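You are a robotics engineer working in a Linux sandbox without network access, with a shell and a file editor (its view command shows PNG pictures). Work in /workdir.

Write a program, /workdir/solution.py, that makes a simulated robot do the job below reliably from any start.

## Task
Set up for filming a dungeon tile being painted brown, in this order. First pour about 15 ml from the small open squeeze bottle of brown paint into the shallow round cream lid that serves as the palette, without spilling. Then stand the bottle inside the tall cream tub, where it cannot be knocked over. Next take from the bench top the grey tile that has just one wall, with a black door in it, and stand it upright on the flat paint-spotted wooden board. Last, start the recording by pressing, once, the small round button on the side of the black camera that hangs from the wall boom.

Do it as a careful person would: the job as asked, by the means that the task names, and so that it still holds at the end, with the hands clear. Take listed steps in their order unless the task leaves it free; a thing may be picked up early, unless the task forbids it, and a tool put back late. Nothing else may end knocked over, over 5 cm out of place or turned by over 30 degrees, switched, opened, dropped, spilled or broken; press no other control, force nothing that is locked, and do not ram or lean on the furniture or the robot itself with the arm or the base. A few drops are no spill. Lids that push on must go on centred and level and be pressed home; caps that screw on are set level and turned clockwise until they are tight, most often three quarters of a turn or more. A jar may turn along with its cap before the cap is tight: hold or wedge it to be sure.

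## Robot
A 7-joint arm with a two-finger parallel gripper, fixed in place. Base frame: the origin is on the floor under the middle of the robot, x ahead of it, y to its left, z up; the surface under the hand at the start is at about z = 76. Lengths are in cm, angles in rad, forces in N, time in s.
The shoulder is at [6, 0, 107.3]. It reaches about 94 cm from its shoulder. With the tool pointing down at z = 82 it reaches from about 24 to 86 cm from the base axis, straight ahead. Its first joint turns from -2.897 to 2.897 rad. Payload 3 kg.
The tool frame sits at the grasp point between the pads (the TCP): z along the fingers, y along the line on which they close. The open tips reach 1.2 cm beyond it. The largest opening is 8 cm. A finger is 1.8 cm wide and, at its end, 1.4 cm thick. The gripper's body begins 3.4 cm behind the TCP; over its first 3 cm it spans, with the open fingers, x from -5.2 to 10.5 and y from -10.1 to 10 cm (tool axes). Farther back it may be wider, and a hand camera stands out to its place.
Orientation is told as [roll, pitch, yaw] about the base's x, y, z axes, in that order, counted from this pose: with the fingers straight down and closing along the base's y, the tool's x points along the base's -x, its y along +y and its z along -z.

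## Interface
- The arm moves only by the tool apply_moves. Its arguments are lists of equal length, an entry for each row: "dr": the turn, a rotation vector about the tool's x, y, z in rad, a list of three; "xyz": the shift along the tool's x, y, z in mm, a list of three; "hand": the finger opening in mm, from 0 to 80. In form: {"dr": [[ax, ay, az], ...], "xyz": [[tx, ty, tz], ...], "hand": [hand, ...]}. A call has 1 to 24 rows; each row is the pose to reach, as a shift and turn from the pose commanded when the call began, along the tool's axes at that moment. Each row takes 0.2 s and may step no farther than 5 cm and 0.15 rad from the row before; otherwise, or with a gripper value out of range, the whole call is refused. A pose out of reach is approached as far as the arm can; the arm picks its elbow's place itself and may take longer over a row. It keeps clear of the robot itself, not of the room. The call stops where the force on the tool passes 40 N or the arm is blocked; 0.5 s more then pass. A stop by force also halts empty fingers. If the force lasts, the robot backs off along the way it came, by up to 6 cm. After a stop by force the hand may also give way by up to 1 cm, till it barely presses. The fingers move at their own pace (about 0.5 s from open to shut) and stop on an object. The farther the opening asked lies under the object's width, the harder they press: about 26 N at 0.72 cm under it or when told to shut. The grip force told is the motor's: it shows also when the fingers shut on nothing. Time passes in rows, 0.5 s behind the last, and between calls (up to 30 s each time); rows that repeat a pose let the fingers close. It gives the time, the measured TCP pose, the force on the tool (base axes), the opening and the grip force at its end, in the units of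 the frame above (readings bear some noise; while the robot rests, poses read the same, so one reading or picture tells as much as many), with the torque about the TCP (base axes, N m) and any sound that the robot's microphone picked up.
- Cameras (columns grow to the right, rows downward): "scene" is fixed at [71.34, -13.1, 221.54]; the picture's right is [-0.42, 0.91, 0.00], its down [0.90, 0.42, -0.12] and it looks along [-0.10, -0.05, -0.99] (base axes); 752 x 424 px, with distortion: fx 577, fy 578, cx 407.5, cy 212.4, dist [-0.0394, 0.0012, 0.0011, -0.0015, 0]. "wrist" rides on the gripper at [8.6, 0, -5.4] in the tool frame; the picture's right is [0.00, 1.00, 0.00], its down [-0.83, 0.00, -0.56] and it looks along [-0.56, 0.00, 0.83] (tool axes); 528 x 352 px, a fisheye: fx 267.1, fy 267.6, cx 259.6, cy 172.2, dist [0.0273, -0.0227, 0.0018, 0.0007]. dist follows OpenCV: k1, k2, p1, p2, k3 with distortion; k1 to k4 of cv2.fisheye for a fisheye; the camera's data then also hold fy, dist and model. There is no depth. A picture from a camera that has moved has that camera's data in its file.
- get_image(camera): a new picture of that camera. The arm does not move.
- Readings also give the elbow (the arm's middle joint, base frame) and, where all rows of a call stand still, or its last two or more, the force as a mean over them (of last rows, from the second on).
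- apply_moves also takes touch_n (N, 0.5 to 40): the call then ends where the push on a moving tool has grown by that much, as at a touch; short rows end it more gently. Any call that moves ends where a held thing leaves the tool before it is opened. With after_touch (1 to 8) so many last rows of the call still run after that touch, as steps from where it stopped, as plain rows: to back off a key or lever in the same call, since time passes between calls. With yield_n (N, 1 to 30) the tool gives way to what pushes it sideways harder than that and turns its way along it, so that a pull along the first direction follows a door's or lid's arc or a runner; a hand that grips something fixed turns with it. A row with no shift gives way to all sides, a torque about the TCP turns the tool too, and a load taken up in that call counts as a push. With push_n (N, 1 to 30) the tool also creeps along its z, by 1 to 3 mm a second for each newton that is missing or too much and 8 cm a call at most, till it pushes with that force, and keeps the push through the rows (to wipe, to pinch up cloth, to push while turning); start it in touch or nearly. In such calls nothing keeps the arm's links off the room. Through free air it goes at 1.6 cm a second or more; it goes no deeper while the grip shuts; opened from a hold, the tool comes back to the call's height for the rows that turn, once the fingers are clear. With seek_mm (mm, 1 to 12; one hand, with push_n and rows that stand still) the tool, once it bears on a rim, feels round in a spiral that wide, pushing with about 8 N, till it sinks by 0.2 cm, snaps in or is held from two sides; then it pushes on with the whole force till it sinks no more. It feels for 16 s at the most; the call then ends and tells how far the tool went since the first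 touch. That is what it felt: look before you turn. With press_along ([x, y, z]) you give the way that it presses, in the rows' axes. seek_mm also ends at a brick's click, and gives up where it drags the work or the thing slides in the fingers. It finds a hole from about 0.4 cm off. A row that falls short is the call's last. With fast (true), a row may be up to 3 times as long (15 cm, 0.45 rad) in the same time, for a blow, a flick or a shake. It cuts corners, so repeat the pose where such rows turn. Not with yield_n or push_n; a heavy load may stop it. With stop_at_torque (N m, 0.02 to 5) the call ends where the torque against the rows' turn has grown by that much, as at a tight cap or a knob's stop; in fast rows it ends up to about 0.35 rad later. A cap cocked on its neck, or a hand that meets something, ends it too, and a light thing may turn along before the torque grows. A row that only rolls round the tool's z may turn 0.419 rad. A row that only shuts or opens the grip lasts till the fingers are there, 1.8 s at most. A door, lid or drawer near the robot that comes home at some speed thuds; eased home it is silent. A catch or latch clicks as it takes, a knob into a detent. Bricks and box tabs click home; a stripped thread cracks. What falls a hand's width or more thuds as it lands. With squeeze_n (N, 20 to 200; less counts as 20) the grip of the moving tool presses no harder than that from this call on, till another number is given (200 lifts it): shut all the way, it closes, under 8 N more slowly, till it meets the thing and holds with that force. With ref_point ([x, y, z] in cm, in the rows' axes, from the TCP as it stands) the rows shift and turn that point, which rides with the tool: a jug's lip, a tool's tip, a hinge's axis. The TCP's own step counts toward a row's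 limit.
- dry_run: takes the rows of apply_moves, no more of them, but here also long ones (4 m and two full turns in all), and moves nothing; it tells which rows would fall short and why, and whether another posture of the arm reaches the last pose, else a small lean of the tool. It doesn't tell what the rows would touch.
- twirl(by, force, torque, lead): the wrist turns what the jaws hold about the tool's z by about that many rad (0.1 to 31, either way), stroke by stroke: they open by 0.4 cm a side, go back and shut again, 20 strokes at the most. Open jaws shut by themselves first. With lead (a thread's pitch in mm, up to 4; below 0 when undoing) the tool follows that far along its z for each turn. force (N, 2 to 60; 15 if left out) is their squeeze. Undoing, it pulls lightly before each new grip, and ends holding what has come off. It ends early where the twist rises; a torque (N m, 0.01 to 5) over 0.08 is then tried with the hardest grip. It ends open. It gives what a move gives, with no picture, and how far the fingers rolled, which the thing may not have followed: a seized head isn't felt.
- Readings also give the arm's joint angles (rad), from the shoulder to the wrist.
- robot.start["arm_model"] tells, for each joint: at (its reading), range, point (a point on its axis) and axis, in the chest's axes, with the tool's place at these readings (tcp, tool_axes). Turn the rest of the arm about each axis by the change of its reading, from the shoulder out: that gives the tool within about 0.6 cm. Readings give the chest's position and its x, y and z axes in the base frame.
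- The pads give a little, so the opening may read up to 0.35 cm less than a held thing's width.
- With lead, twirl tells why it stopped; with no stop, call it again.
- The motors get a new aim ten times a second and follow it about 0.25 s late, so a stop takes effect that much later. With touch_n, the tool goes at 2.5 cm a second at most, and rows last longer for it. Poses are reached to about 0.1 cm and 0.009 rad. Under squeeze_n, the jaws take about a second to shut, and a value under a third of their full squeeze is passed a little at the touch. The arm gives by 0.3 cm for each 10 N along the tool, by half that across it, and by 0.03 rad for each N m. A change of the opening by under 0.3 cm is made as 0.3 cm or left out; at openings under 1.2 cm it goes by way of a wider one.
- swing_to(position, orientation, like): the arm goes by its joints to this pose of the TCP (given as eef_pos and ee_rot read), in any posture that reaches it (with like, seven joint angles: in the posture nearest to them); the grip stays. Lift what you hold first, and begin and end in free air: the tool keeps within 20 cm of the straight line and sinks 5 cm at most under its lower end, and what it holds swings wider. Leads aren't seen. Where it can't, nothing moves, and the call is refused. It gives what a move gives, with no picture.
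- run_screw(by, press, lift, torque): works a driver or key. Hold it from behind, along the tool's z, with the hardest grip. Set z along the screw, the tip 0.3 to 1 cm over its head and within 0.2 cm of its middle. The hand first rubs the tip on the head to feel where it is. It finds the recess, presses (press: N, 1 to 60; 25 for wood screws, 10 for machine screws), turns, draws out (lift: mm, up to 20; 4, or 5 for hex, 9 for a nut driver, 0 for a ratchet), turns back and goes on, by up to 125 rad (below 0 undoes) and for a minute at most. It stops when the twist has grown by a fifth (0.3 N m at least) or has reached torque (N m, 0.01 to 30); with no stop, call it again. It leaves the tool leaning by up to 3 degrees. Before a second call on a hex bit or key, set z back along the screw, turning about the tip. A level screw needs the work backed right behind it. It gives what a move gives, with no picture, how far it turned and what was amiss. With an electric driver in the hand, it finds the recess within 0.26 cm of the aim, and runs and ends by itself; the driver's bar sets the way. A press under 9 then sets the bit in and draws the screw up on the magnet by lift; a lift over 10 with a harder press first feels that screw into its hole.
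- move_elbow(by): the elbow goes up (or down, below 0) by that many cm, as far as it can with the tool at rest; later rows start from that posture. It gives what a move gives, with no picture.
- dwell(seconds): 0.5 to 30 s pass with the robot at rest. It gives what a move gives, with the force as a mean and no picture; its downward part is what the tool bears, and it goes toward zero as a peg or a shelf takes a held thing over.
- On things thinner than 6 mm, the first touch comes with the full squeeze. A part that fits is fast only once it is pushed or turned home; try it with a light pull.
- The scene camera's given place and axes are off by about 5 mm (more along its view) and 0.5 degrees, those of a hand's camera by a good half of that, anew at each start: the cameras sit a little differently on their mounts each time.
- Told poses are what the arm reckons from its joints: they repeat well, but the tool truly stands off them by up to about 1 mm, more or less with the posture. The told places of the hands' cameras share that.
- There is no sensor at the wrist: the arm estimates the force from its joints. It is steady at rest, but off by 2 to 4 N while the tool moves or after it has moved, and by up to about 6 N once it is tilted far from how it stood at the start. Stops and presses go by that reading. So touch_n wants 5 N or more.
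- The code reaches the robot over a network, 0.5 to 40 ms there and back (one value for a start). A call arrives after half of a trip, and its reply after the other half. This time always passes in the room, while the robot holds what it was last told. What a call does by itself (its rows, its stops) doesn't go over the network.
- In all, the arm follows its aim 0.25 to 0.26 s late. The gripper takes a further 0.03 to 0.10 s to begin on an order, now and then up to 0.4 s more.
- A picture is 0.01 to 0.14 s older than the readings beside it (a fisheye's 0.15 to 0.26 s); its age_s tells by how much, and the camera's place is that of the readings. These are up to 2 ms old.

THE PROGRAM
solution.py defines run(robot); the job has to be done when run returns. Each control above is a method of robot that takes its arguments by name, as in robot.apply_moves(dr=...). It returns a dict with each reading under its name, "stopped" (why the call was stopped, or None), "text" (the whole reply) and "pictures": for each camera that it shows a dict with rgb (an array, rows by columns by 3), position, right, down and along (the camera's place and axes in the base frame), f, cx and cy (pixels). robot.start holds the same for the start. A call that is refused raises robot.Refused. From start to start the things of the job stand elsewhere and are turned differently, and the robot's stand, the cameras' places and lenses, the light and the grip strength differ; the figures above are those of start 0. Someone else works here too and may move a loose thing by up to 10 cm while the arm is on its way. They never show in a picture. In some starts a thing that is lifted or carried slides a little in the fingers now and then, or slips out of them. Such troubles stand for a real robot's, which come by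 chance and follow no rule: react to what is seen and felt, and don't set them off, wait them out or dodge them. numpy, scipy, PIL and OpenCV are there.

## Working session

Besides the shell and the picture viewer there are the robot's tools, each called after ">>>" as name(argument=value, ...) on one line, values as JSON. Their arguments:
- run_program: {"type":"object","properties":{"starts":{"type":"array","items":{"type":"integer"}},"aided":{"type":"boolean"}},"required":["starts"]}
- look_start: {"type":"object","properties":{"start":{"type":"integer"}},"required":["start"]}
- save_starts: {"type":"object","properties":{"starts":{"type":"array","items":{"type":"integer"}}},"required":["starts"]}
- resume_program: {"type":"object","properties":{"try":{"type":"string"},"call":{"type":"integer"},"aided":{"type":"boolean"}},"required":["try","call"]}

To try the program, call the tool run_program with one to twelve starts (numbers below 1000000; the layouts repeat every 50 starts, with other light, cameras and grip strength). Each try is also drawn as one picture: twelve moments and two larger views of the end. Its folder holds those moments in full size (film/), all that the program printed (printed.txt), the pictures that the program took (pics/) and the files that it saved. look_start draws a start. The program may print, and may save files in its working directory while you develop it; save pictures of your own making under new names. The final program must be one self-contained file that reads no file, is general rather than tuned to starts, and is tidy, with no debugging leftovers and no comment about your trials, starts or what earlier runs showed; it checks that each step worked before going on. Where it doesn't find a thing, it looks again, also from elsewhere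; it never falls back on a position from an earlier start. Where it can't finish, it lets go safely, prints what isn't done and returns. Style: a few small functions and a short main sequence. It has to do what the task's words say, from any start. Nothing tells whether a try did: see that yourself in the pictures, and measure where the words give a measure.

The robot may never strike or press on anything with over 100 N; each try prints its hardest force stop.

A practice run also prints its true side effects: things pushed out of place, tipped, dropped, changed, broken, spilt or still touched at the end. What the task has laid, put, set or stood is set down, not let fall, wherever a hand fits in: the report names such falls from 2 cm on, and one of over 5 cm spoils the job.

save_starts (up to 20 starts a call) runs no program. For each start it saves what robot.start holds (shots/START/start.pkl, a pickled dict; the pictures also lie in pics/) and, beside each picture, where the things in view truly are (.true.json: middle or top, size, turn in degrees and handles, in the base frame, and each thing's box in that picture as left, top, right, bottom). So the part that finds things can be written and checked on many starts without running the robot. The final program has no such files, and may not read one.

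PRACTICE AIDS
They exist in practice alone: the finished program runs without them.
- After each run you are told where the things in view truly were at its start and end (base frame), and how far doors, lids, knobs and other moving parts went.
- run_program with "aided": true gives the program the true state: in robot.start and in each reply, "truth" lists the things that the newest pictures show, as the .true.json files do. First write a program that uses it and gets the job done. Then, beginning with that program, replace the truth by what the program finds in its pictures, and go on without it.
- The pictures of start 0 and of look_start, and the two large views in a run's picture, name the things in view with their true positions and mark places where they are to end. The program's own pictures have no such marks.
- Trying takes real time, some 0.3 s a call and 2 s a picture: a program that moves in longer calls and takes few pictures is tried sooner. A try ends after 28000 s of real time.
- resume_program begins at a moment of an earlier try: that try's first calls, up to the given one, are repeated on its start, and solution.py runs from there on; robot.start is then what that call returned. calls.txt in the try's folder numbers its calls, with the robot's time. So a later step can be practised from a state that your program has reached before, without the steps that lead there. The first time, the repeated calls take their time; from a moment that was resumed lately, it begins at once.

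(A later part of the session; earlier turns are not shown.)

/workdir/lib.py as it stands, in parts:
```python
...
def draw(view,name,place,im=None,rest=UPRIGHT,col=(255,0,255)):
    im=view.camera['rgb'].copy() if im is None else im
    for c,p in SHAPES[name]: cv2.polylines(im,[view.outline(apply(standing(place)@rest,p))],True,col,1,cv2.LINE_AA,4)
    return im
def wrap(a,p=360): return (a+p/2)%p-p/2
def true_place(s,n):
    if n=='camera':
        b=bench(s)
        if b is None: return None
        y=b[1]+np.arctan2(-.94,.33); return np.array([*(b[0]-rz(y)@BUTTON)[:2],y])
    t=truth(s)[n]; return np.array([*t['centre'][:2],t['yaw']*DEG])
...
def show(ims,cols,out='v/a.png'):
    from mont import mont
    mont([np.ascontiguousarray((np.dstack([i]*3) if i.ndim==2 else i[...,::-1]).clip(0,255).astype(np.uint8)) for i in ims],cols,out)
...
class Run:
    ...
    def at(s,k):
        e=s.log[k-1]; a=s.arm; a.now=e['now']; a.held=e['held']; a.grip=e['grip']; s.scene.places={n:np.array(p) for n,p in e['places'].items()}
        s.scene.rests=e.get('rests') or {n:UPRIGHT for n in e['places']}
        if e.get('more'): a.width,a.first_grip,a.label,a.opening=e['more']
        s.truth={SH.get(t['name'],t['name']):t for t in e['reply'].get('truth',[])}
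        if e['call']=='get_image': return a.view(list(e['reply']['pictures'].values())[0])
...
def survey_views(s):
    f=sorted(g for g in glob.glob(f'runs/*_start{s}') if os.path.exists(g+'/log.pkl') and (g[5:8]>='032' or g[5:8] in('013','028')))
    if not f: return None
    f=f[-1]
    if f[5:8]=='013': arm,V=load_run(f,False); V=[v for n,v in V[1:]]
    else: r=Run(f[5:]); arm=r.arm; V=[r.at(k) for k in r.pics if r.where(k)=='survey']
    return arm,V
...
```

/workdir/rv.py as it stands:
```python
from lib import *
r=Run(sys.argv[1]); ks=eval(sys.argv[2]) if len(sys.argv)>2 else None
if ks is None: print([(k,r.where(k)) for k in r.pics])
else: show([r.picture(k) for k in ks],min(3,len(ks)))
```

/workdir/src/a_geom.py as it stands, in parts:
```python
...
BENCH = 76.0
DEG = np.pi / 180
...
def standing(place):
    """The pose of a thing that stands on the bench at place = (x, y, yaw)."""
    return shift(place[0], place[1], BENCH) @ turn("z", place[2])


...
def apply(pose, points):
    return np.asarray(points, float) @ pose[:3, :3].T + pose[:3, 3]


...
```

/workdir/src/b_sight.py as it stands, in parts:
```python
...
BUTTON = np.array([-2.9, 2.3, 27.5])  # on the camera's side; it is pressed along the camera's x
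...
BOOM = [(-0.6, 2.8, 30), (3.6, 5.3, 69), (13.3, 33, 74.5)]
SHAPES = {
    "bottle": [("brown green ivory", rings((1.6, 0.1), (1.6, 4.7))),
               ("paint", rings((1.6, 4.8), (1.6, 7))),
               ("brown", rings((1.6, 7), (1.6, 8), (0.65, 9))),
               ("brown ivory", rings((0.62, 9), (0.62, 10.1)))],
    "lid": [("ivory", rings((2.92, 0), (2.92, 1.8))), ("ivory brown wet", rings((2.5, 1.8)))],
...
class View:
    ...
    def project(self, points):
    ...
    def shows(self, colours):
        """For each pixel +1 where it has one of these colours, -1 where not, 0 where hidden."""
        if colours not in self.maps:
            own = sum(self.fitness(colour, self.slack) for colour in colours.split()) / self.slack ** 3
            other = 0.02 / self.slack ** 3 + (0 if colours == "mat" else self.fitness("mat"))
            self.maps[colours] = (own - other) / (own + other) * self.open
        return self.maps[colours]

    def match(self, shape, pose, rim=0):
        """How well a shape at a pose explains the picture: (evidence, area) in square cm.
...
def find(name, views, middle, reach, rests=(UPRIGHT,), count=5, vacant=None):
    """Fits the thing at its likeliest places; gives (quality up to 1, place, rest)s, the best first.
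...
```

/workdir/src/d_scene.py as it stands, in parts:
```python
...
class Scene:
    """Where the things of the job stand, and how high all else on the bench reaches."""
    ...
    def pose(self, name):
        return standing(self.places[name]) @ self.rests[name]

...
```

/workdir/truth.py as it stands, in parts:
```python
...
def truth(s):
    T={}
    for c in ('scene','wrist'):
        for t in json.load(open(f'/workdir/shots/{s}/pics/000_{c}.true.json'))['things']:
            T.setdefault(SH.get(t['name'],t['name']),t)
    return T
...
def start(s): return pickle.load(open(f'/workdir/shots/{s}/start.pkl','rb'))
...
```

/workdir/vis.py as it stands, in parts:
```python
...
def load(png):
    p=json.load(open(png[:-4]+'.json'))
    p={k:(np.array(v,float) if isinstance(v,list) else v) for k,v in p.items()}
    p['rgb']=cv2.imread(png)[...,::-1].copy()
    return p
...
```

```bash
cd /workdir && export OMP_NUM_THREADS=1 OPENBLAS_NUM_THREADS=1; cat > t47.py <<'E'
from lib import *
r=Run('039_start22')
r.at(14); pl=dict(r.scene.places); print({n:p.round(2) for n,p in pl.items()})
print('true',true_place(22,'camera'))
ims=[]
for k in (3,4,6,7,11,12):
    v=r.at(k); im=v.camera['rgb'].copy()
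    for n,p in pl.items():
        if (np.r_[p[:2],80]-v.eye)@v.axes[2]>3: draw(v,n,p,im)
    ims.append(cv2.resize(im,(660,400)))
show(ims,2)
for k in range(1,25):
    e=r.log[k-1]; print(k,e['call'],np.round(e['now']['eef_pos'],1),np.round(e['now']['joint angles'],2),np.round(e['now']['force'],0))
E
python t47.py
```

```text
{'camera': array([92.75, 13.48,  3.03]), 'board': array([32.75, 20.48,  2.09]), 'bottle': array([47.95, 41.68,  0.  ]), 'lid': array([57.55, 16.78,  0.  ]), 'tub': array([68.95, 61.88,  0.  ]), 'tile': array([24.45, 42.98,  4.29])}
true None
1 swing_to [ 14.4  38.8 122.6] [ 1.37 -0.51 -0.01  2.18 -0.    1.47  0.83] [ 2.  1. -0.]
2 swing_to [ 14.2  32.4 123.2] [ 1.28 -0.7   0.03  2.3   0.02  1.54  0.24] [ 1.  0. -0.]
3 get_image [ 14.2  32.4 123.2] [ 1.28 -0.7   0.03  2.3   0.02  1.54  0.24] [ 1.  0. -0.]
4 get_image [ 14.2  32.4 123.2] [ 1.28 -0.7   0.03  2.3   0.02  1.54  0.24] [ 1.  0. -0.]
5 swing_to [  3.4  33.3 123.2] [ 1.59 -0.7   0.04  2.3   0.02  1.54  0.46] [ 2. -1.  0.]
6 get_image [  3.4  33.3 123.2] [ 1.59 -0.7   0.04  2.3   0.02  1.54  0.46] [ 2. -1.  0.]
7 get_image [  3.4  33.3 123.2] [ 1.59 -0.7   0.04  2.3   0.02  1.54  0.46] [ 2. -1.  0.]
8 swing_to [ 19.4  30.5 123.2] [ 1.12 -0.7   0.03  2.3   0.02  1.54  0.14] [1. 0. 0.]
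9 swing_to [ 32.4  20.6 123.2] [ 0.63 -0.7   0.02  2.3   0.02  1.53 -0.18] [ 1. -0. -1.]
10 swing_to [ 38.9   5.7 123.2] [ 0.17 -0.7  -0.    2.3   0.    1.54 -0.5 ] [ 2.  1. -0.]
11 get_image [ 38.9   5.7 123.2] [ 0.17 -0.7  -0.    2.3   0.    1.54 -0.5 ] [ 2.  1. -0.]
12 get_image [ 38.9   5.7 123.2] [ 0.17 -0.7  -0.    2.3   0.    1.54 -0.5 ] [ 2.  1. -0.]
13 apply_moves [ 38.9   5.7 123.2] [ 0.17 -0.7  -0.    2.3   0.    1.54 -0.49] [ 2.  1. -1.]
14 swing_to [ 46.8  16.2 116.4] [ 0.28 -0.3  -0.02  2.14  0.27  1.45 -1.12] [ 0. -0. -1.]
15 swing_to [ 49.9  21.9 111.3] [ 0.34 -0.08 -0.04  2.05  0.41  1.42 -1.44] [ 0. -0. -0.]
16 apply_moves [ 49.9  21.9 111.3] [ 0.34 -0.08 -0.04  2.05  0.41  1.42 -1.44] [ 0.  0. -1.]
17 swing_to [ 51.2  24.8 108.7] [ 0.35  0.02 -0.02  2.01  0.48  1.38 -1.64] [-1.  1.  0.]
18 apply_moves [ 51.3  24.8 108.7] [ 0.35  0.02 -0.02  2.    0.48  1.39 -1.63] [ 0.  1. -0.]
19 swing_to [ 52.4  27.7 105.2] [ 0.36  0.14  0.    1.96  0.55  1.36 -1.8 ] [0. 1. 0.]
20 apply_moves [ 52.4  27.8 105.2] [ 0.36  0.14  0.    1.96  0.55  1.36 -1.8 ] [0. 1. 0.]
21 swing_to [ 51.8  27.  105.2] [ 0.35  0.11 -0.    1.99  0.55  1.36 -1.83] [ 2.  2. -2.]
22 swing_to [ 47.5  22.5 112.9] [ 0.35 -0.16  0.    2.1   0.37  1.42 -1.23] [ 2.  1. -1.]
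23 swing_to [ 42.6  17.3 118.9] [ 0.35 -0.43  0.    2.2   0.19  1.48 -0.61] [1. 1. 0.]
24 swing_to [ 37.4  11.5 123.2] [ 0.34 -0.7   0.01  2.3   0.    1.54 -0.  ] [ 2.  1. -1.]
```

View /workdir/v/a.png

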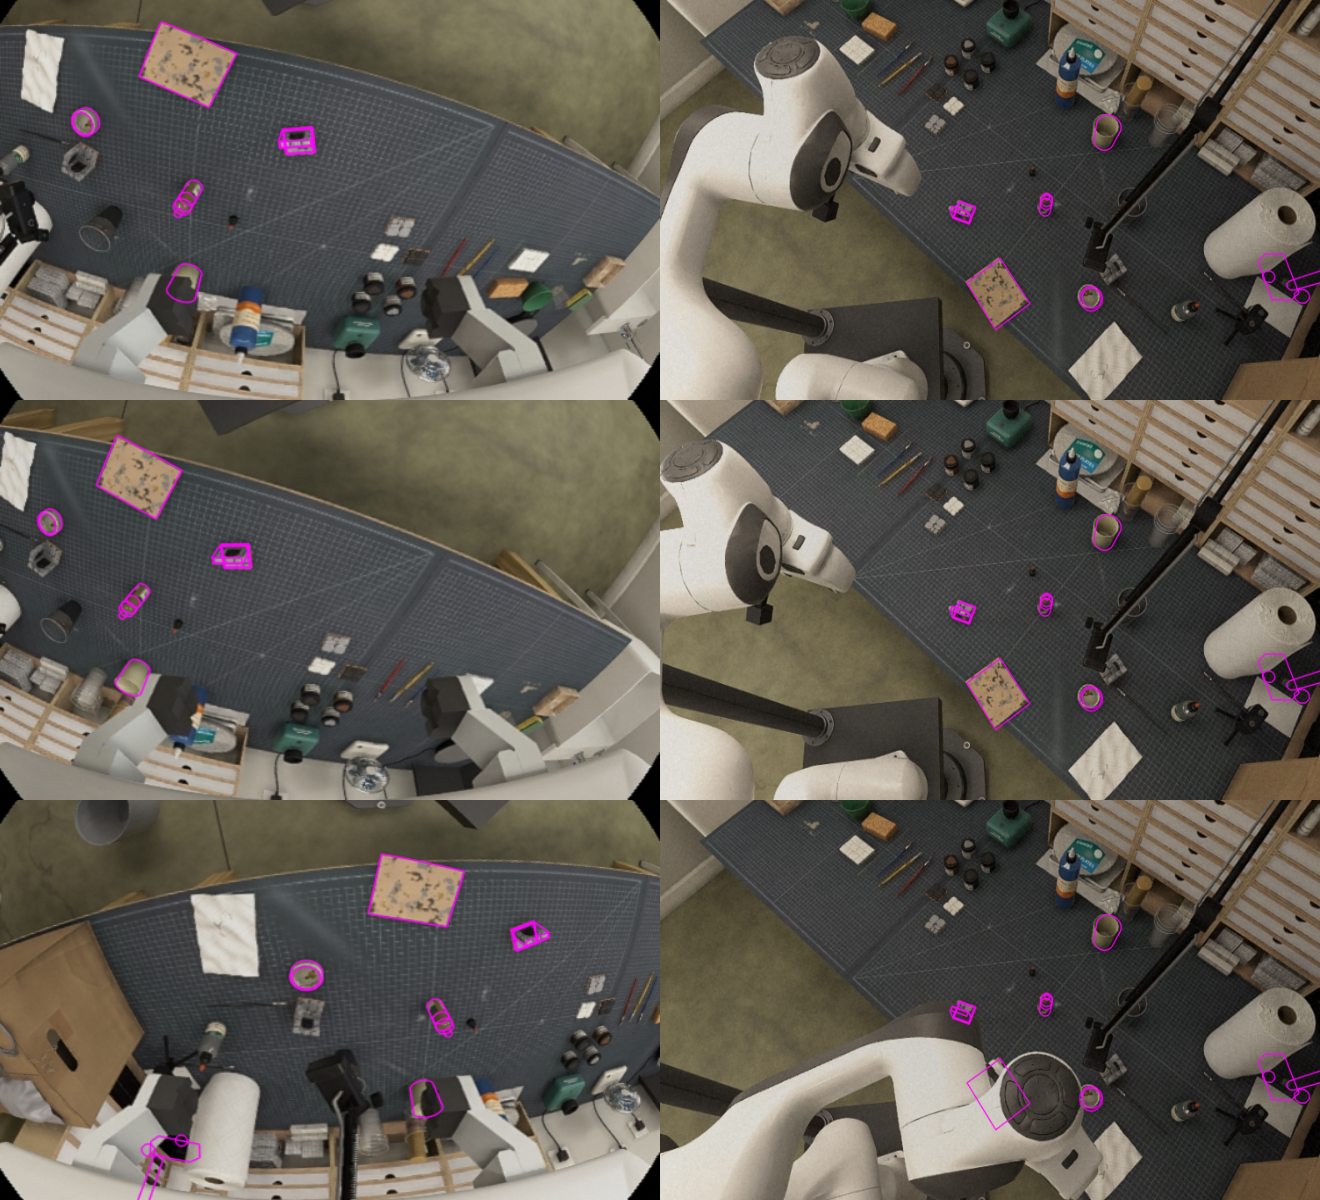

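```bash
cd /workdir && export OMP_NUM_THREADS=1 OPENBLAS_NUM_THREADS=1; cat truth.py; cat t45.py; cat > t48.py <<'E'
from lib import *
for s in eval(sys.argv[1]):
    x=survey_views(s)
    if x is None: print(s,'no views'); continue
    arm,V=x; sc=Scene(arm); V=V[:6]
    views=V[0::2]+V[1::2][-2:]
    f=find('camera',views,sc.middle,70,count=8)
    try: t=true_place(s,'camera')
    except Exception: t=None
    print(s,len(V),None if t is None else t.round(2),[(round(q,2),p.round(1).tolist()) for q,p,_ in f[:3]])
E
python t48.py "[22,26,20]"; cat runs/039_start22/notes.txt | head -20
```

```text
import pickle,json,numpy as np,os
from vis import *
SH={'earth stone paint bottle':'bottle','palette lid':'lid','cream mixing tub':'tub','single doorway tile':'tile','drying board':'board','overhead camera record key':'key','overhead camera':'cam'}
def truth(s):
    T={}
    for c in ('scene','wrist'):
        for t in json.load(open(f'/workdir/shots/{s}/pics/000_{c}.true.json'))['things']:
            T.setdefault(SH.get(t['name'],t['name']),t)
    return T
def rz(a): return np.array([[np.cos(a),-np.sin(a),0],[np.sin(a),np.cos(a),0],[0,0,1]])
def start(s): return pickle.load(open(f'/workdir/shots/{s}/start.pkl','rb'))
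def bench(s):
    "key xy (z=0), yaw"
    if os.path.exists('/workdir/bench.json'):
        B=json.load(open('/workdir/bench.json'))
        if str(s) in B: return np.array(B[str(s)][:2]+[0]),B[str(s)][2]
    T=truth(s); q=np.pi/4
    if 'key' in T:
        a=T['key']['axis']; y=np.round((np.arctan2(a[1],a[0])-np.arctan2(-.94,.33))/q)*q
        return np.array(T['key']['centre'])*[1,1,0],y
    if 'cam' in T:
        a=T['cam']['axis']; y=np.round((np.arctan2(a[1],a[0])-np.arctan2(-.31,-.9))/q)*q
        y=(y+np.pi)%(2*np.pi)-np.pi
        return (np.array(T['cam']['centre'])+rz(y)@[1.7,2.9,0])*[1,1,0],y
from lib import *
np.set_printoptions(precision=2,suppress=True,linewidth=220)
for s,(mid,L) in pickle.load(open(f'v/s{sys.argv[1]}.pkl','rb')).items():
    views=[]
    for c,eye,op in L: v=View(c); v.eye=eye; v.open=np.float32(op); views.append(v)
    out=[]
    for n in ('bottle','lid','tub','board'):
        F=find(n,views,mid,70); t=true_place(s,n); o=[f for f in F if np.linalg.norm((f[1]-t)[:2])>3]; g=[f for f in F if np.linalg.norm((f[1]-t)[:2])<=3]
        who=lambda p:[m for m in ('bottle','lid','tub','board') if np.linalg.norm((true_place(s,m)-p)[:2])<5] or p[:2].round().astype(int).tolist()
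        out.append(f"{n} {g[0][0] if g else -1:.2f}/{o[0][0] if o else 0:.2f}"+(f" {who(o[0][1])}" if o and o[0][0]>0.6*g[0][0] else ''))
    print(s,' | '.join(out),flush=True)
22 6 None [(np.float64(0.47), [92.8, 13.5, 3.0]), (np.float32(0.38), [56.6, 21.9, -0.4]), (np.float64(0.31), [88.4, 7.6, -0.3])]
26 6 [81.07  3.92 -0.45] [(np.float32(0.68), [80.6, 3.5, 5.8]), (np.float64(0.18), [15.2, 78.1, 3.4]), (np.float64(0.18), [87.3, -12.1, 4.1])]
20 6 [45.09  5.4  -1.23] [(np.float32(0.51), [44.3, 5.5, 5.0]), (np.float32(0.51), [44.3, 5.6, 5.0]), (np.float64(0.16), [77.6, -11.7, 4.4])]
STOP 15 travel the force on the tool passed its limit at 40 N (the readings are from after
TROUBLE the arm was stopped: the force on the tool passed its limit at
STOP 17 travel the force on the tool passed its limit at 58 N (the readings are from after
TROUBLE the arm was stopped: the force on the tool passed its limit at
STOP 19 travel the force on the tool passed its limit at 40 N (the readings are from after
TROUBLE the arm was stopped: the force on the tool passed its limit at
STOP 21 travel the arm was blocked (forearm on something outside); the commanded pose is n
TROUBLE the arm was stopped: the arm was blocked (forearm on something
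```

```bash
cd /workdir && export OMP_NUM_THREADS=1 OPENBLAS_NUM_THREADS=1; cat > t49.py <<'E'
from lib import *
ims=[]
for s,guess in ((22,(56.6,21.9,-0.4)),(26,(80.6,3.5,5.8))):
    arm,V=survey_views(s); sc=Scene(arm); V=V[:6]
    views=V[0::2]+V[1::2][-2:]
    for v in (V[4],V[3]):
        im=draw(v,'camera',np.array(guess)); ims.append(cv2.resize(im,(660,400)))
        m=(v.shows('black')*127+128); m=draw(v,'camera',np.array(guess),np.dstack([m]*3).astype(np.uint8)); ims.append(cv2.resize(m,(660,400)))
    print([v.match(SHAPES['camera'],standing(guess),0.8).round() for v in views])
show(ims,2)
E
python t49.py; cat bench.json 2>/dev/null | head -c 600; ls shots/22/pics; cat shots/22/pics/000_scene.true.json | python -c "import json,sys; d=json.load(sys.stdin); print(d.keys()); [print(t) for t in d['things'] if 'cam' in t['name'] or 'boom' in t['name']]"
```

```text
[array([44., 68.], dtype=float32), array([-0.,  4.], dtype=float32), array([44., 73.], dtype=float32), array([ 45., 145.], dtype=float32), array([ 40., 143.], dtype=float32)]
[array([49., 67.], dtype=float32), array([46., 64.], dtype=float32), array([27., 35.], dtype=float32), array([36., 55.], dtype=float32), array([37., 55.], dtype=float32)]
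000_scene.json
000_scene.png
000_scene.true.json
000_wrist.json
000_wrist.png
000_wrist.true.json
dict_keys(['time_s', 'things'])
```

View /workdir/v/a.png

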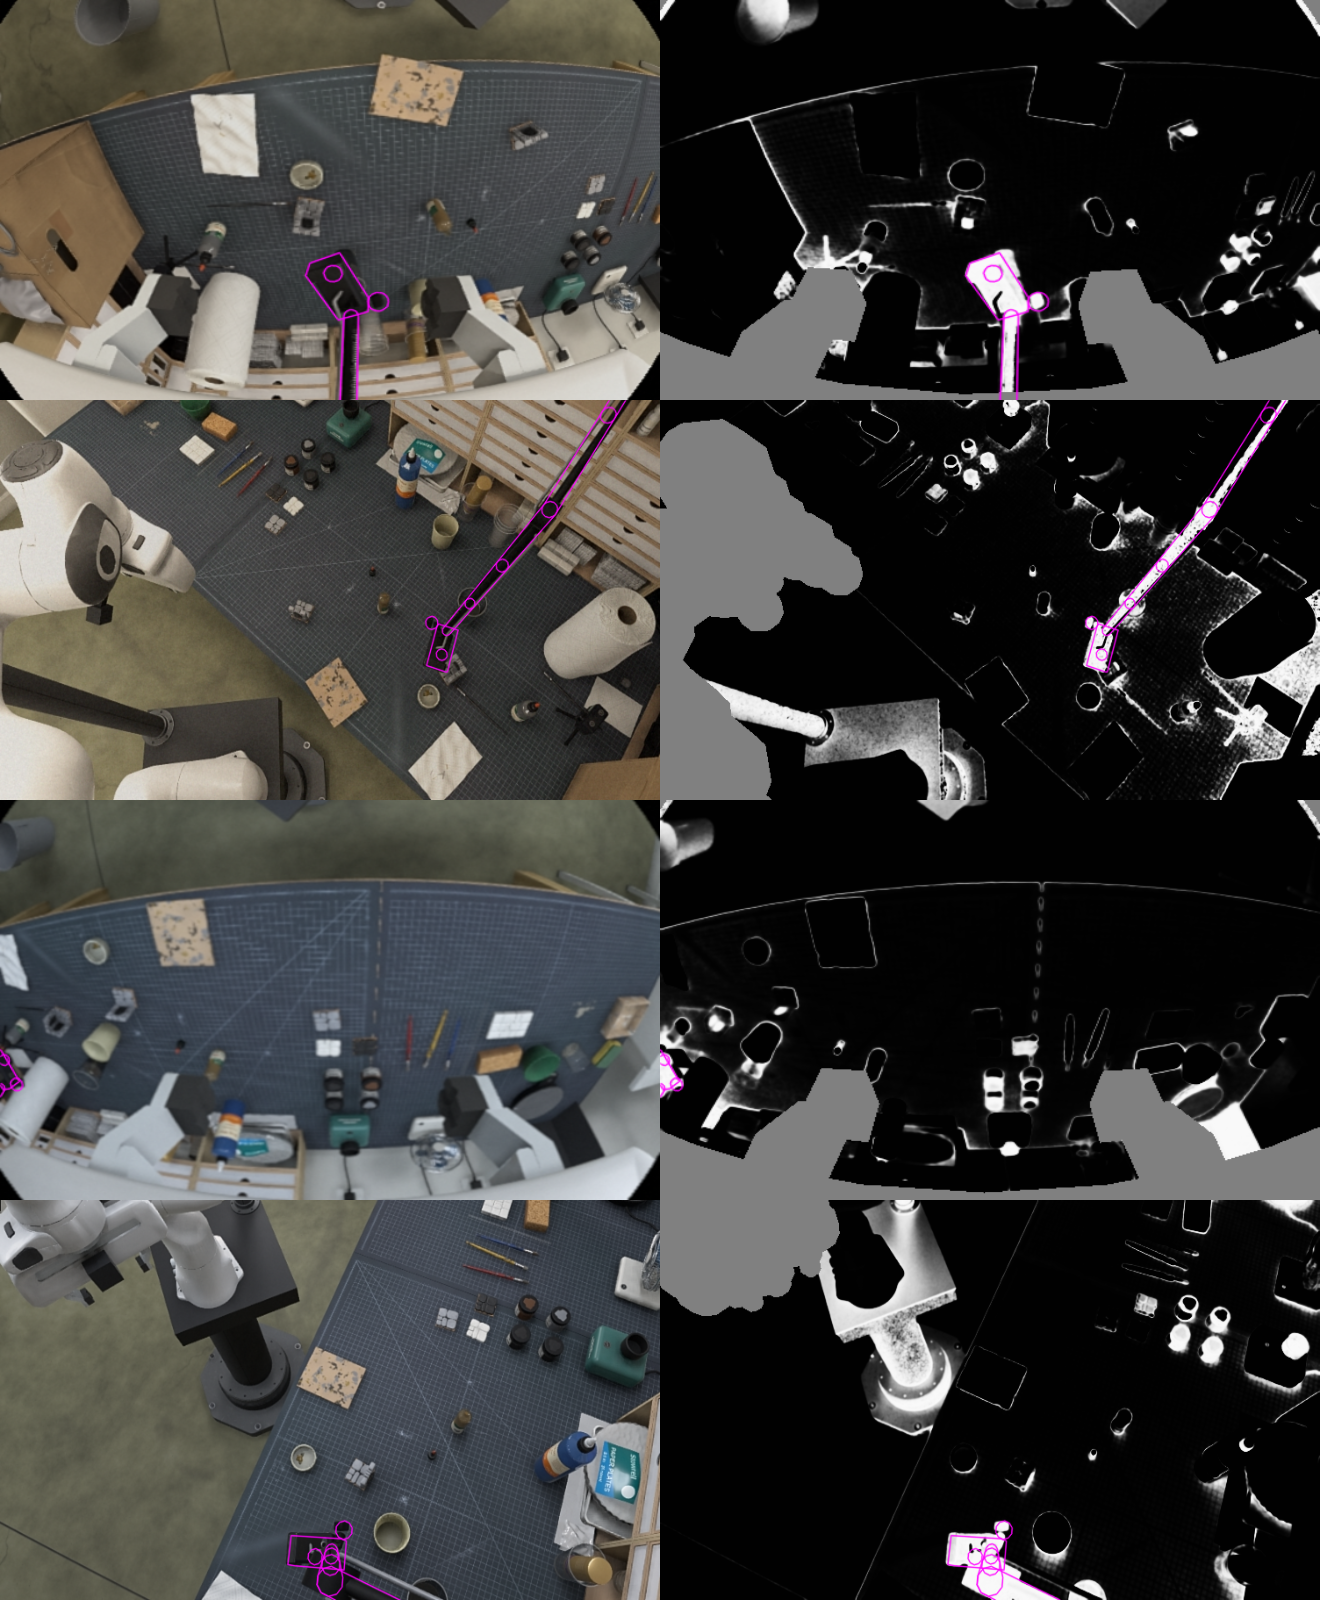

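```bash
cd /workdir && export OMP_NUM_THREADS=1 OPENBLAS_NUM_THREADS=1; cat > t50.py <<'E'
from lib import *
out={}
for s in range(int(sys.argv[1]),40,2):
    x=survey_views(s)
    if x is None: continue
    arm,V=x; sc=Scene(arm); V=V[:6]
    views=V[0::2]+V[1::2][-2:]
    for lab,vs in (('first',V[:2]),('all',views)):
        f=find('camera',vs,sc.middle,70,count=8)
        try: t=true_place(s,'camera')
        except Exception: t=None
        if s==22: t=np.array([56.6,21.9,-.4])
        rows=[]
        for q,p,_ in f:
            v,a=sum(w.match(SHAPES['camera'],standing(p),0.8) for w in vs); e=sum(w.match(SHAPES['camera'],standing(p))[0] for w in vs)
            rows.append((q,v,a,e,None if t is None else np.linalg.norm((p-t)[:2]),p))
        if t is None: t=max(rows,key=lambda r:r[1])[5]; rows=[(*r[:4],np.linalg.norm((r[5]-t)[:2]),r[5]) for r in rows]; lab+='?'
        g=[r for r in rows if r[4]<3]; o=[r for r in rows if r[4]>=3]
        F=lambda r:f'q{r[0]:.2f} v{r[1]:.0f} a{r[2]:.0f} e{r[3]:.0f}'
        print(s,lab,'| true',F(g[0])+f' err {(g[0][5]-t)[:2].round(1)} {wrap((g[0][5]-t)[2]/DEG):.0f}' if g else None,'| rival q',F(o[0]) if o else None,'| rival v',F(max(o,key=lambda r:r[1])) if o else None,flush=True)
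E
python t50.py 0 > o1.txt 2>&1 & python t50.py 1 > o2.txt 2>&1; wait; sort -n o1.txt o2.txt
```

```text
                      ~~~~~~^^^^^^^^^^^^^^^^^^^^^^^^^^^^
                ~~~~~~~~~~^^^^^^^^^^^^^^^^^^^^^^^^^^^^^^^^^^^^^^^^^^^^^^^^^^^^
           ~~~~~~~~~~~~^^^^^^^^^^^^^^^^^^^^^^^^^^^^^^^^^^^^^^^^^^
    f=find('camera',vs,sc.middle,70,count=8)
    for spot in candidates(name, views, middle, reach, count, footing, radius):
    return cv2.filter2D(np.float32(layer), -1, ring / ring.sum())
    score += weight * around(layer / (seen + 0.3), ring)
  File "/workdir/src/b_sight.py", line 257, in around
  File "/workdir/src/b_sight.py", line 265, in candidates
  File "/workdir/src/b_sight.py", line 281, in find
  File "/workdir/t50.py", line 9, in <module>
0 all | true q0.55 v315 a568 e362 err [-0.6  0.2] 0 | rival q q0.18 v85 a122 e94 | rival v q0.18 v85 a122 e94
0 first | true q0.54 v137 a251 e162 err [-0.7  0.2] 0 | rival q q0.33 v45 a79 e68 | rival v q0.23 v48 a68 e51
>  - Expected Ptr<cv::UMat> for argument 'src'
>  - src is not a numpy array, neither a scalar
> Overload resolution failed:
Traceback (most recent call last):
cv2.error: OpenCV(4.12.0) :-1: error: (-5:Bad argument) in function 'filter2D'
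1 all | true q0.46 v191 a408 e202 err [-0.3 -0.7] -3 | rival q q0.07 v25 a340 e61 | rival v q0.07 v25 a340 e61
1 first | true q0.46 v80 a167 e85 err [-0.3 -0.8] -3 | rival q q0.17 v27 a152 e44 | rival v q0.17 v27 a152 e44
2 all | true q0.58 v187 a310 e192 err [0.2 0.1] -1 | rival q q0.19 v27 a37 e31 | rival v q0.15 v39 a217 e61
2 first | true q0.57 v76 a127 e78 err [0.2 0.1] -1 | rival q q0.10 v16 a57 e19 | rival v q0.10 v16 a57 e19
3 all? | true q0.63 v148 a210 e167 err [0. 0.] 0 | rival q q0.04 v9 a233 e32 | rival v q0.04 v9 a233 e32
3 first? | true q0.64 v58 a76 e62 err [0. 0.] 0 | rival q q0.32 v25 a58 e31 | rival v q0.32 v25 a58 e31
4 all? | true q0.50 v183 a359 e219 err [0. 0.] 0 | rival q q0.25 v78 a293 e100 | rival v q0.25 v78 a293 e100
4 first? | true q0.37 v45 a118 e63 err [0. 0.] 0 | rival q q0.42 v42 a87 e47 | rival v q0.42 v42 a87 e47
5 all | true q0.41 v215 a527 e227 err [-0.2  0.2] -0 | rival q q0.36 v135 a303 e167 | rival v q0.36 v135 a303 e167
5 first | true q0.34 v82 a237 e86 err [-0.2  0.1] -0 | rival q q0.23 v41 a152 e46 | rival v q0.23 v41 a152 e46
6 all | true q0.71 v178 a240 e188 err [0.5 1.2] -1 | rival q q0.17 v43 a234 e67 | rival v q0.17 v43 a234 e67
6 first | true q0.75 v115 a151 e118 err [0.5 1.2] -1 | rival q q0.18 v24 a119 e33 | rival v q0.18 v24 a119 e33
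7 all | true q0.47 v205 a436 e224 err [-0.8  0.2] -1 | rival q q0.20 v38 a80 e61 | rival v q0.20 v38 a80 e61
7 first | true q0.44 v74 a164 e77 err [-1.2  0.3] -3 | rival q q-0.06 v-6 a59 e-6 | rival v q-0.06 v-6 a59 e-6
8 all | true q0.53 v221 a413 e249 err [-0.   0.4] -2 | rival q q0.29 v53 a81 e68 | rival v q0.29 v70 a166 e76
8 first | true q0.49 v93 a188 e107 err [0.4 0. ] 0 | rival q q0.39 v47 a89 e52 | rival v q0.33 v50 a136 e71
9 all | true q0.64 v290 a420 e316 err [-0. -0.] -1 | rival q q0.21 v111 a526 e187 | rival v q0.21 v111 a526 e187
9 first | true q0.71 v154 a214 e159 err [-0.   0.1] -1 | rival q q-0.05 v-11 a201 e13 | rival v q-0.05 v-11 a201 e13
10 all | true q0.62 v175 a280 e194 err [-0.1 -0.4] 4 | rival q q0.09 v10 a32 e12 | rival v q0.09 v10 a32 e12
10 first | true q0.64 v94 a145 e97 err [-0.2 -0.4] 6 | rival q q0.21 v19 a65 e28 | rival v q0.21 v19 a65 e28
11 all | true q0.60 v215 a340 e235 err [0.1 0.2] -0 | rival q q0.05 v8 a76 e9 | rival v q0.05 v8 a76 e9
11 first | true q0.67 v113 a159 e116 err [0.2 0.3] 1 | rival q q0.27 v34 a105 e42 | rival v q0.27 v34 a105 e42
12 all | true q0.55 v243 a443 e260 err [ 0.  -0.4] -4 | rival q q0.13 v47 a311 e77 | rival v q0.13 v47 a311 e77
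12 first | true q0.56 v116 a204 e121 err [ 0.  -0.4] -4 | rival q q0.24 v24 a31 e24 | rival v q0.18 v28 a132 e45
13 all | true q0.72 v294 a404 e311 err [ 0.5 -0. ] -5 | rival q q0.21 v76 a353 e132 | rival v q0.20 v77 a357 e132
13 first | true q0.69 v109 a147 e115 err [ 0.5 -0. ] -5 | rival q q0.53 v62 a89 e69 | rival v q0.53 v62 a89 e69
14 all? | true q0.60 v153 a238 e166 err [0. 0.] 0 | rival q q0.31 v48 a99 e52 | rival v q0.31 v48 a99 e52
14 first? | true q0.58 v69 a101 e71 err [0. 0.] 0 | rival q q0.37 v38 a78 e42 | rival v q0.37 v38 a78 e42
15 all? | true q0.60 v345 a569 e359 err [0. 0.] 0 | rival q q0.12 v41 a236 e84 | rival v q0.11 v42 a294 e73
15 first? | true q0.61 v145 a234 e152 err [0. 0.] 0 | rival q q0.30 v52 a144 e71 | rival v q0.30 v52 a144 e71
16 all | true q0.60 v286 a472 e320 err [-0.4 -0.8] -1 | rival q q-0.16 v-67 a381 e-27 | rival v q-0.18 v-52 a210 e-51
16 first | true q0.64 v136 a208 e144 err [-0.4 -0.8] -1 | rival q q0.20 v21 a52 e21 | rival v q0.20 v21 a52 e21
18 all? | true q0.61 v268 a413 e298 err [0. 0.] 0 | rival q q0.37 v129 a282 e151 | rival v q0.37 v129 a282 e151
18 first? | true q0.60 v108 a151 e121 err [0. 0.] 0 | rival q q0.43 v63 a103 e72 | rival v q0.43 v63 a103 e72
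20 all | true q0.51 v216 a419 e225 err [-0.8  0.1] -1 | rival q q0.16 v52 a286 e63 | rival v q0.16 v52 a286 e63
20 first | true q0.57 v116 a202 e121 err [-0.9  0.2] -1 | rival q q0.39 v47 a74 e59 | rival v q0.37 v47 a73 e59
22 all | true q0.38 v173 a433 e190 err [-0. -0.] 0 | rival q q0.47 v149 a238 e168 | rival v q0.47 v149 a238 e168
22 first | true q0.43 v93 a214 e99 err [-0.5 -0. ] -2 | rival q q0.42 v63 a95 e75 | rival v q0.42 v63 a95 e75
24 all | true q0.52 v183 a351 e193 err [-0.3  0.2] 0 | rival q q0.07 v14 a117 e27 | rival v q0.07 v14 a117 e27
24 first | true q0.50 v87 a171 e92 err [-0.2  0.1] 0 | rival q q0.29 v33 a87 e61 | rival v q0.29 v33 a87 e61
26 all | true q0.68 v195 a278 e204 err [-0.5 -0.4] -2 | rival q q0.18 v24 a54 e33 | rival v q0.18 v24 a59 e34
26 first | true q0.42 v54 a121 e75 err [0.9 0.4] -19 | rival q q0.31 v22 a34 e23 | rival v q0.31 v22 a34 e23
```

```bash
cd /workdir && export OMP_NUM_THREADS=1 OPENBLAS_NUM_THREADS=1; cat > t51.py <<'E'
from lib import *
out=[]
for s in range(40):
    try: t=true_place(s,'camera')
    except Exception: t=None
    if t is None: continue
    e=apply(standing(t),BOOM[-1]); b=np.arctan2(t[1],t[0]); d=np.arctan2(e[1]-t[1],e[0]-t[0])
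    st=start(s); p=st['pictures']['scene']; mid=p['position']+np.multiply(p['along'],(BENCH-p['position'][2])/p['along'][2])
    out.append(f"{s}: r{np.hypot(*t[:2]):.0f} ang{wrap((d-b)/DEG):.0f} out{np.hypot(*e[:2])-np.hypot(*t[:2]):.0f} mid{np.linalg.norm(mid[:2]-t[:2]):.0f}")
print(' | '.join(out))
E
python t51.py; ls -d runs/013_* runs/028_* | tr '\n' ' '
```

```text
0: r78 ang37 out31 mid30 | 1: r79 ang32 out32 mid26 | 2: r55 ang2 out36 mid14 | 5: r57 ang12 out35 mid22 | 6: r78 ang42 out29 mid7 | 7: r78 ang37 out31 mid28 | 8: r60 ang21 out34 mid16 | 9: r78 ang37 out31 mid26 | 10: r72 ang31 out32 mid16 | 11: r65 ang30 out33 mid14 | 12: r60 ang21 out34 mid17 | 13: r74 ang39 out30 mid26 | 16: r78 ang37 out31 mid24 | 17: r72 ang31 out32 mid27 | 19: r60 ang21 out34 mid25 | 20: r45 ang-9 out35 mid16 | 21: r63 ang42 out30 mid27 | 23: r85 ang37 out30 mid30 | 24: r60 ang21 out34 mid32 | 26: r81 ang40 out30 mid36 | 27: r55 ang-8 out35 mid13 | 29: r78 ang37 out31 mid12 | 30: r78 ang42 out29 mid30 | 31: r67 ang24 out34 mid16 | 33: r60 ang21 out34 mid16 | 34: r55 ang-8 out35 mid6 | 35: r78 ang37 out31 mid24 | 36: r65 ang30 out33 mid11 | 39: r57 ang-18 out34 mid11
runs/013_start0 runs/013_start1 runs/013_start12 runs/013_start14 runs/013_start2 runs/013_start20 runs/013_start27 runs/013_start3 runs/013_start4 runs/013_start5 runs/028_start0 runs/028_start1 runs/028_start24 runs/028_start3 
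```

```bash
cd /workdir && export OMP_NUM_THREADS=1 OPENBLAS_NUM_THREADS=1; cat runs/039_start26/printed.txt | cut -c1-1500; grep -n "ring\|button\|depth" runs/039_start26/notes.txt; python rv.py 039_start26 | tr ')' '\n' | grep press
```

```text
At the button: the arm was stopped: stopped in row 2: the force on the tool passed its limit at 48 N (the readings are from after the stop); the commanded pose is now the measured one
(86.0) | ml 8.7 | (88.0) | ml 14.1 | follow [ 0.   0.  -0.   3.6] -0.65 | button [ 81.46   6.56 103.45] yaw -52 q 0.51 | STOP 95 press_button stopped in row 3: the force on the tool passed its limit at 41 N (the readi | depth [-3.12 -0.48  2.05] None | STOP 96 press_button stopped in row 2: the force on the tool passed its limit at 48 N (the readi | MOVED overhead camera record key [ 79.5   7.2 103.5]->[ 78.4   8.5 103.5] tilt None call 101 | MOVED overhead camera [ 80.3   4.  102.7]->[ 79.2   5.2 102.7] tilt None call 101 | MOVED camera boom [101.   22.1 142. ]->[100.4  22.8 142. ] tilt None call 101 | button [ 79.53   7.96 102.89] yaw -37 q 0.56 | depth [ 0.14 -0.17 -0.01] None | MOVED overhead camera record key [ 78.4   8.5 103.5]->[ 79.4   7.3 103.5] tilt None call 111 | MOVED overhead camera [ 79.2   5.2 102.7]->[ 80.3   4.  102.7] tilt None call 111 | MOVED camera boom [100.4  22.8 142. ]->[101.   22.2 142. ] tilt None call 113 | button [ 79.36   7.35 103.63] yaw -28 q 0.91 | depth [ 0.07 -0.02 -0.01] click | cpu 67
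63:ring 0.92 cap 0.95
64:ring 0.51 cap 0.54
65:button [ 81.46   6.56 103.45] yaw -52 q 0.51
66:STOP 95 press_button stopped in row 3: the force on the tool passed its limit at 41 N (the readi
67:depth [-3.12 -0.48  2.05] None
68:STOP 96 press_button stopped in row 2: the force on the tool passed its limit at 48 N (the readi
72:ring 0.07 cap -0.29
73:ring 0.56 cap 0.34
74:button [ 79.53   7.96 102.89] yaw -37 q 0.56
75:STOP 105 press_button stopped in row 18: the force on the tool changed by as much as was asked; t
76:depth [ 0.14 -0.17 -0.01] None
79:ring 0.89 cap 0.99
81:ring 0.91 cap 0.99
82:button [ 79.36   7.35 103.63] yaw -28 q 0.91
83:STOP 115 press_button stopped in row 19: the force on the tool changed by as much as was asked; t
84:depth [ 0.07 -0.02 -0.01] click
, (91, 'start_recording>press_button'
, (93, 'start_recording>press_button'
, (101, 'start_recording>press_button'
, (103, 'start_recording>press_button'
, (111, 'start_recording>press_button'
, (113, 'start_recording>press_button'
```

```bash
cd /workdir && export OMP_NUM_THREADS=1 OPENBLAS_NUM_THREADS=1; cat > t52.py <<'E'
from lib import *
r=Run('039_start26'); ims=[]
T=standing([81.07,3.92,-0.45])
for k in (91,93,101,103,111,113):
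    v=r.at(k); im=v.camera['rgb'].copy()
    for n,t in r.truth.items():
        if n=='key': u=v.project(t['centre']); cv2.circle(im,(int(u[0]),int(u[1])),12,(0,255,0),1)
    u=v.project(apply(r.scene.pose('camera'),BUTTON)); cv2.circle(im,(int(u[0]),int(u[1])),9,(255,0,255),1)
    print(k,r.scene.places['camera'].round(2),r.truth.get('key',{}).get('centre'))
    ims.append(im)
show(ims,2)
E
python t52.py
```

```text
91 [80.56  3.49  5.8 ] [79.5, 7.2, 103.5]
93 [80.56  3.49  5.8 ] [79.5, 7.2, 103.5]
101 [81.45  2.86 -0.9 ] [78.4, 8.5, 103.5]
103 [81.45  2.86 -0.9 ] [78.4, 8.5, 103.5]
111 [80.47  4.38 -0.64] [79.4, 7.3, 103.5]
113 [80.47  4.38 -0.64] [79.4, 7.3, 103.5]
```

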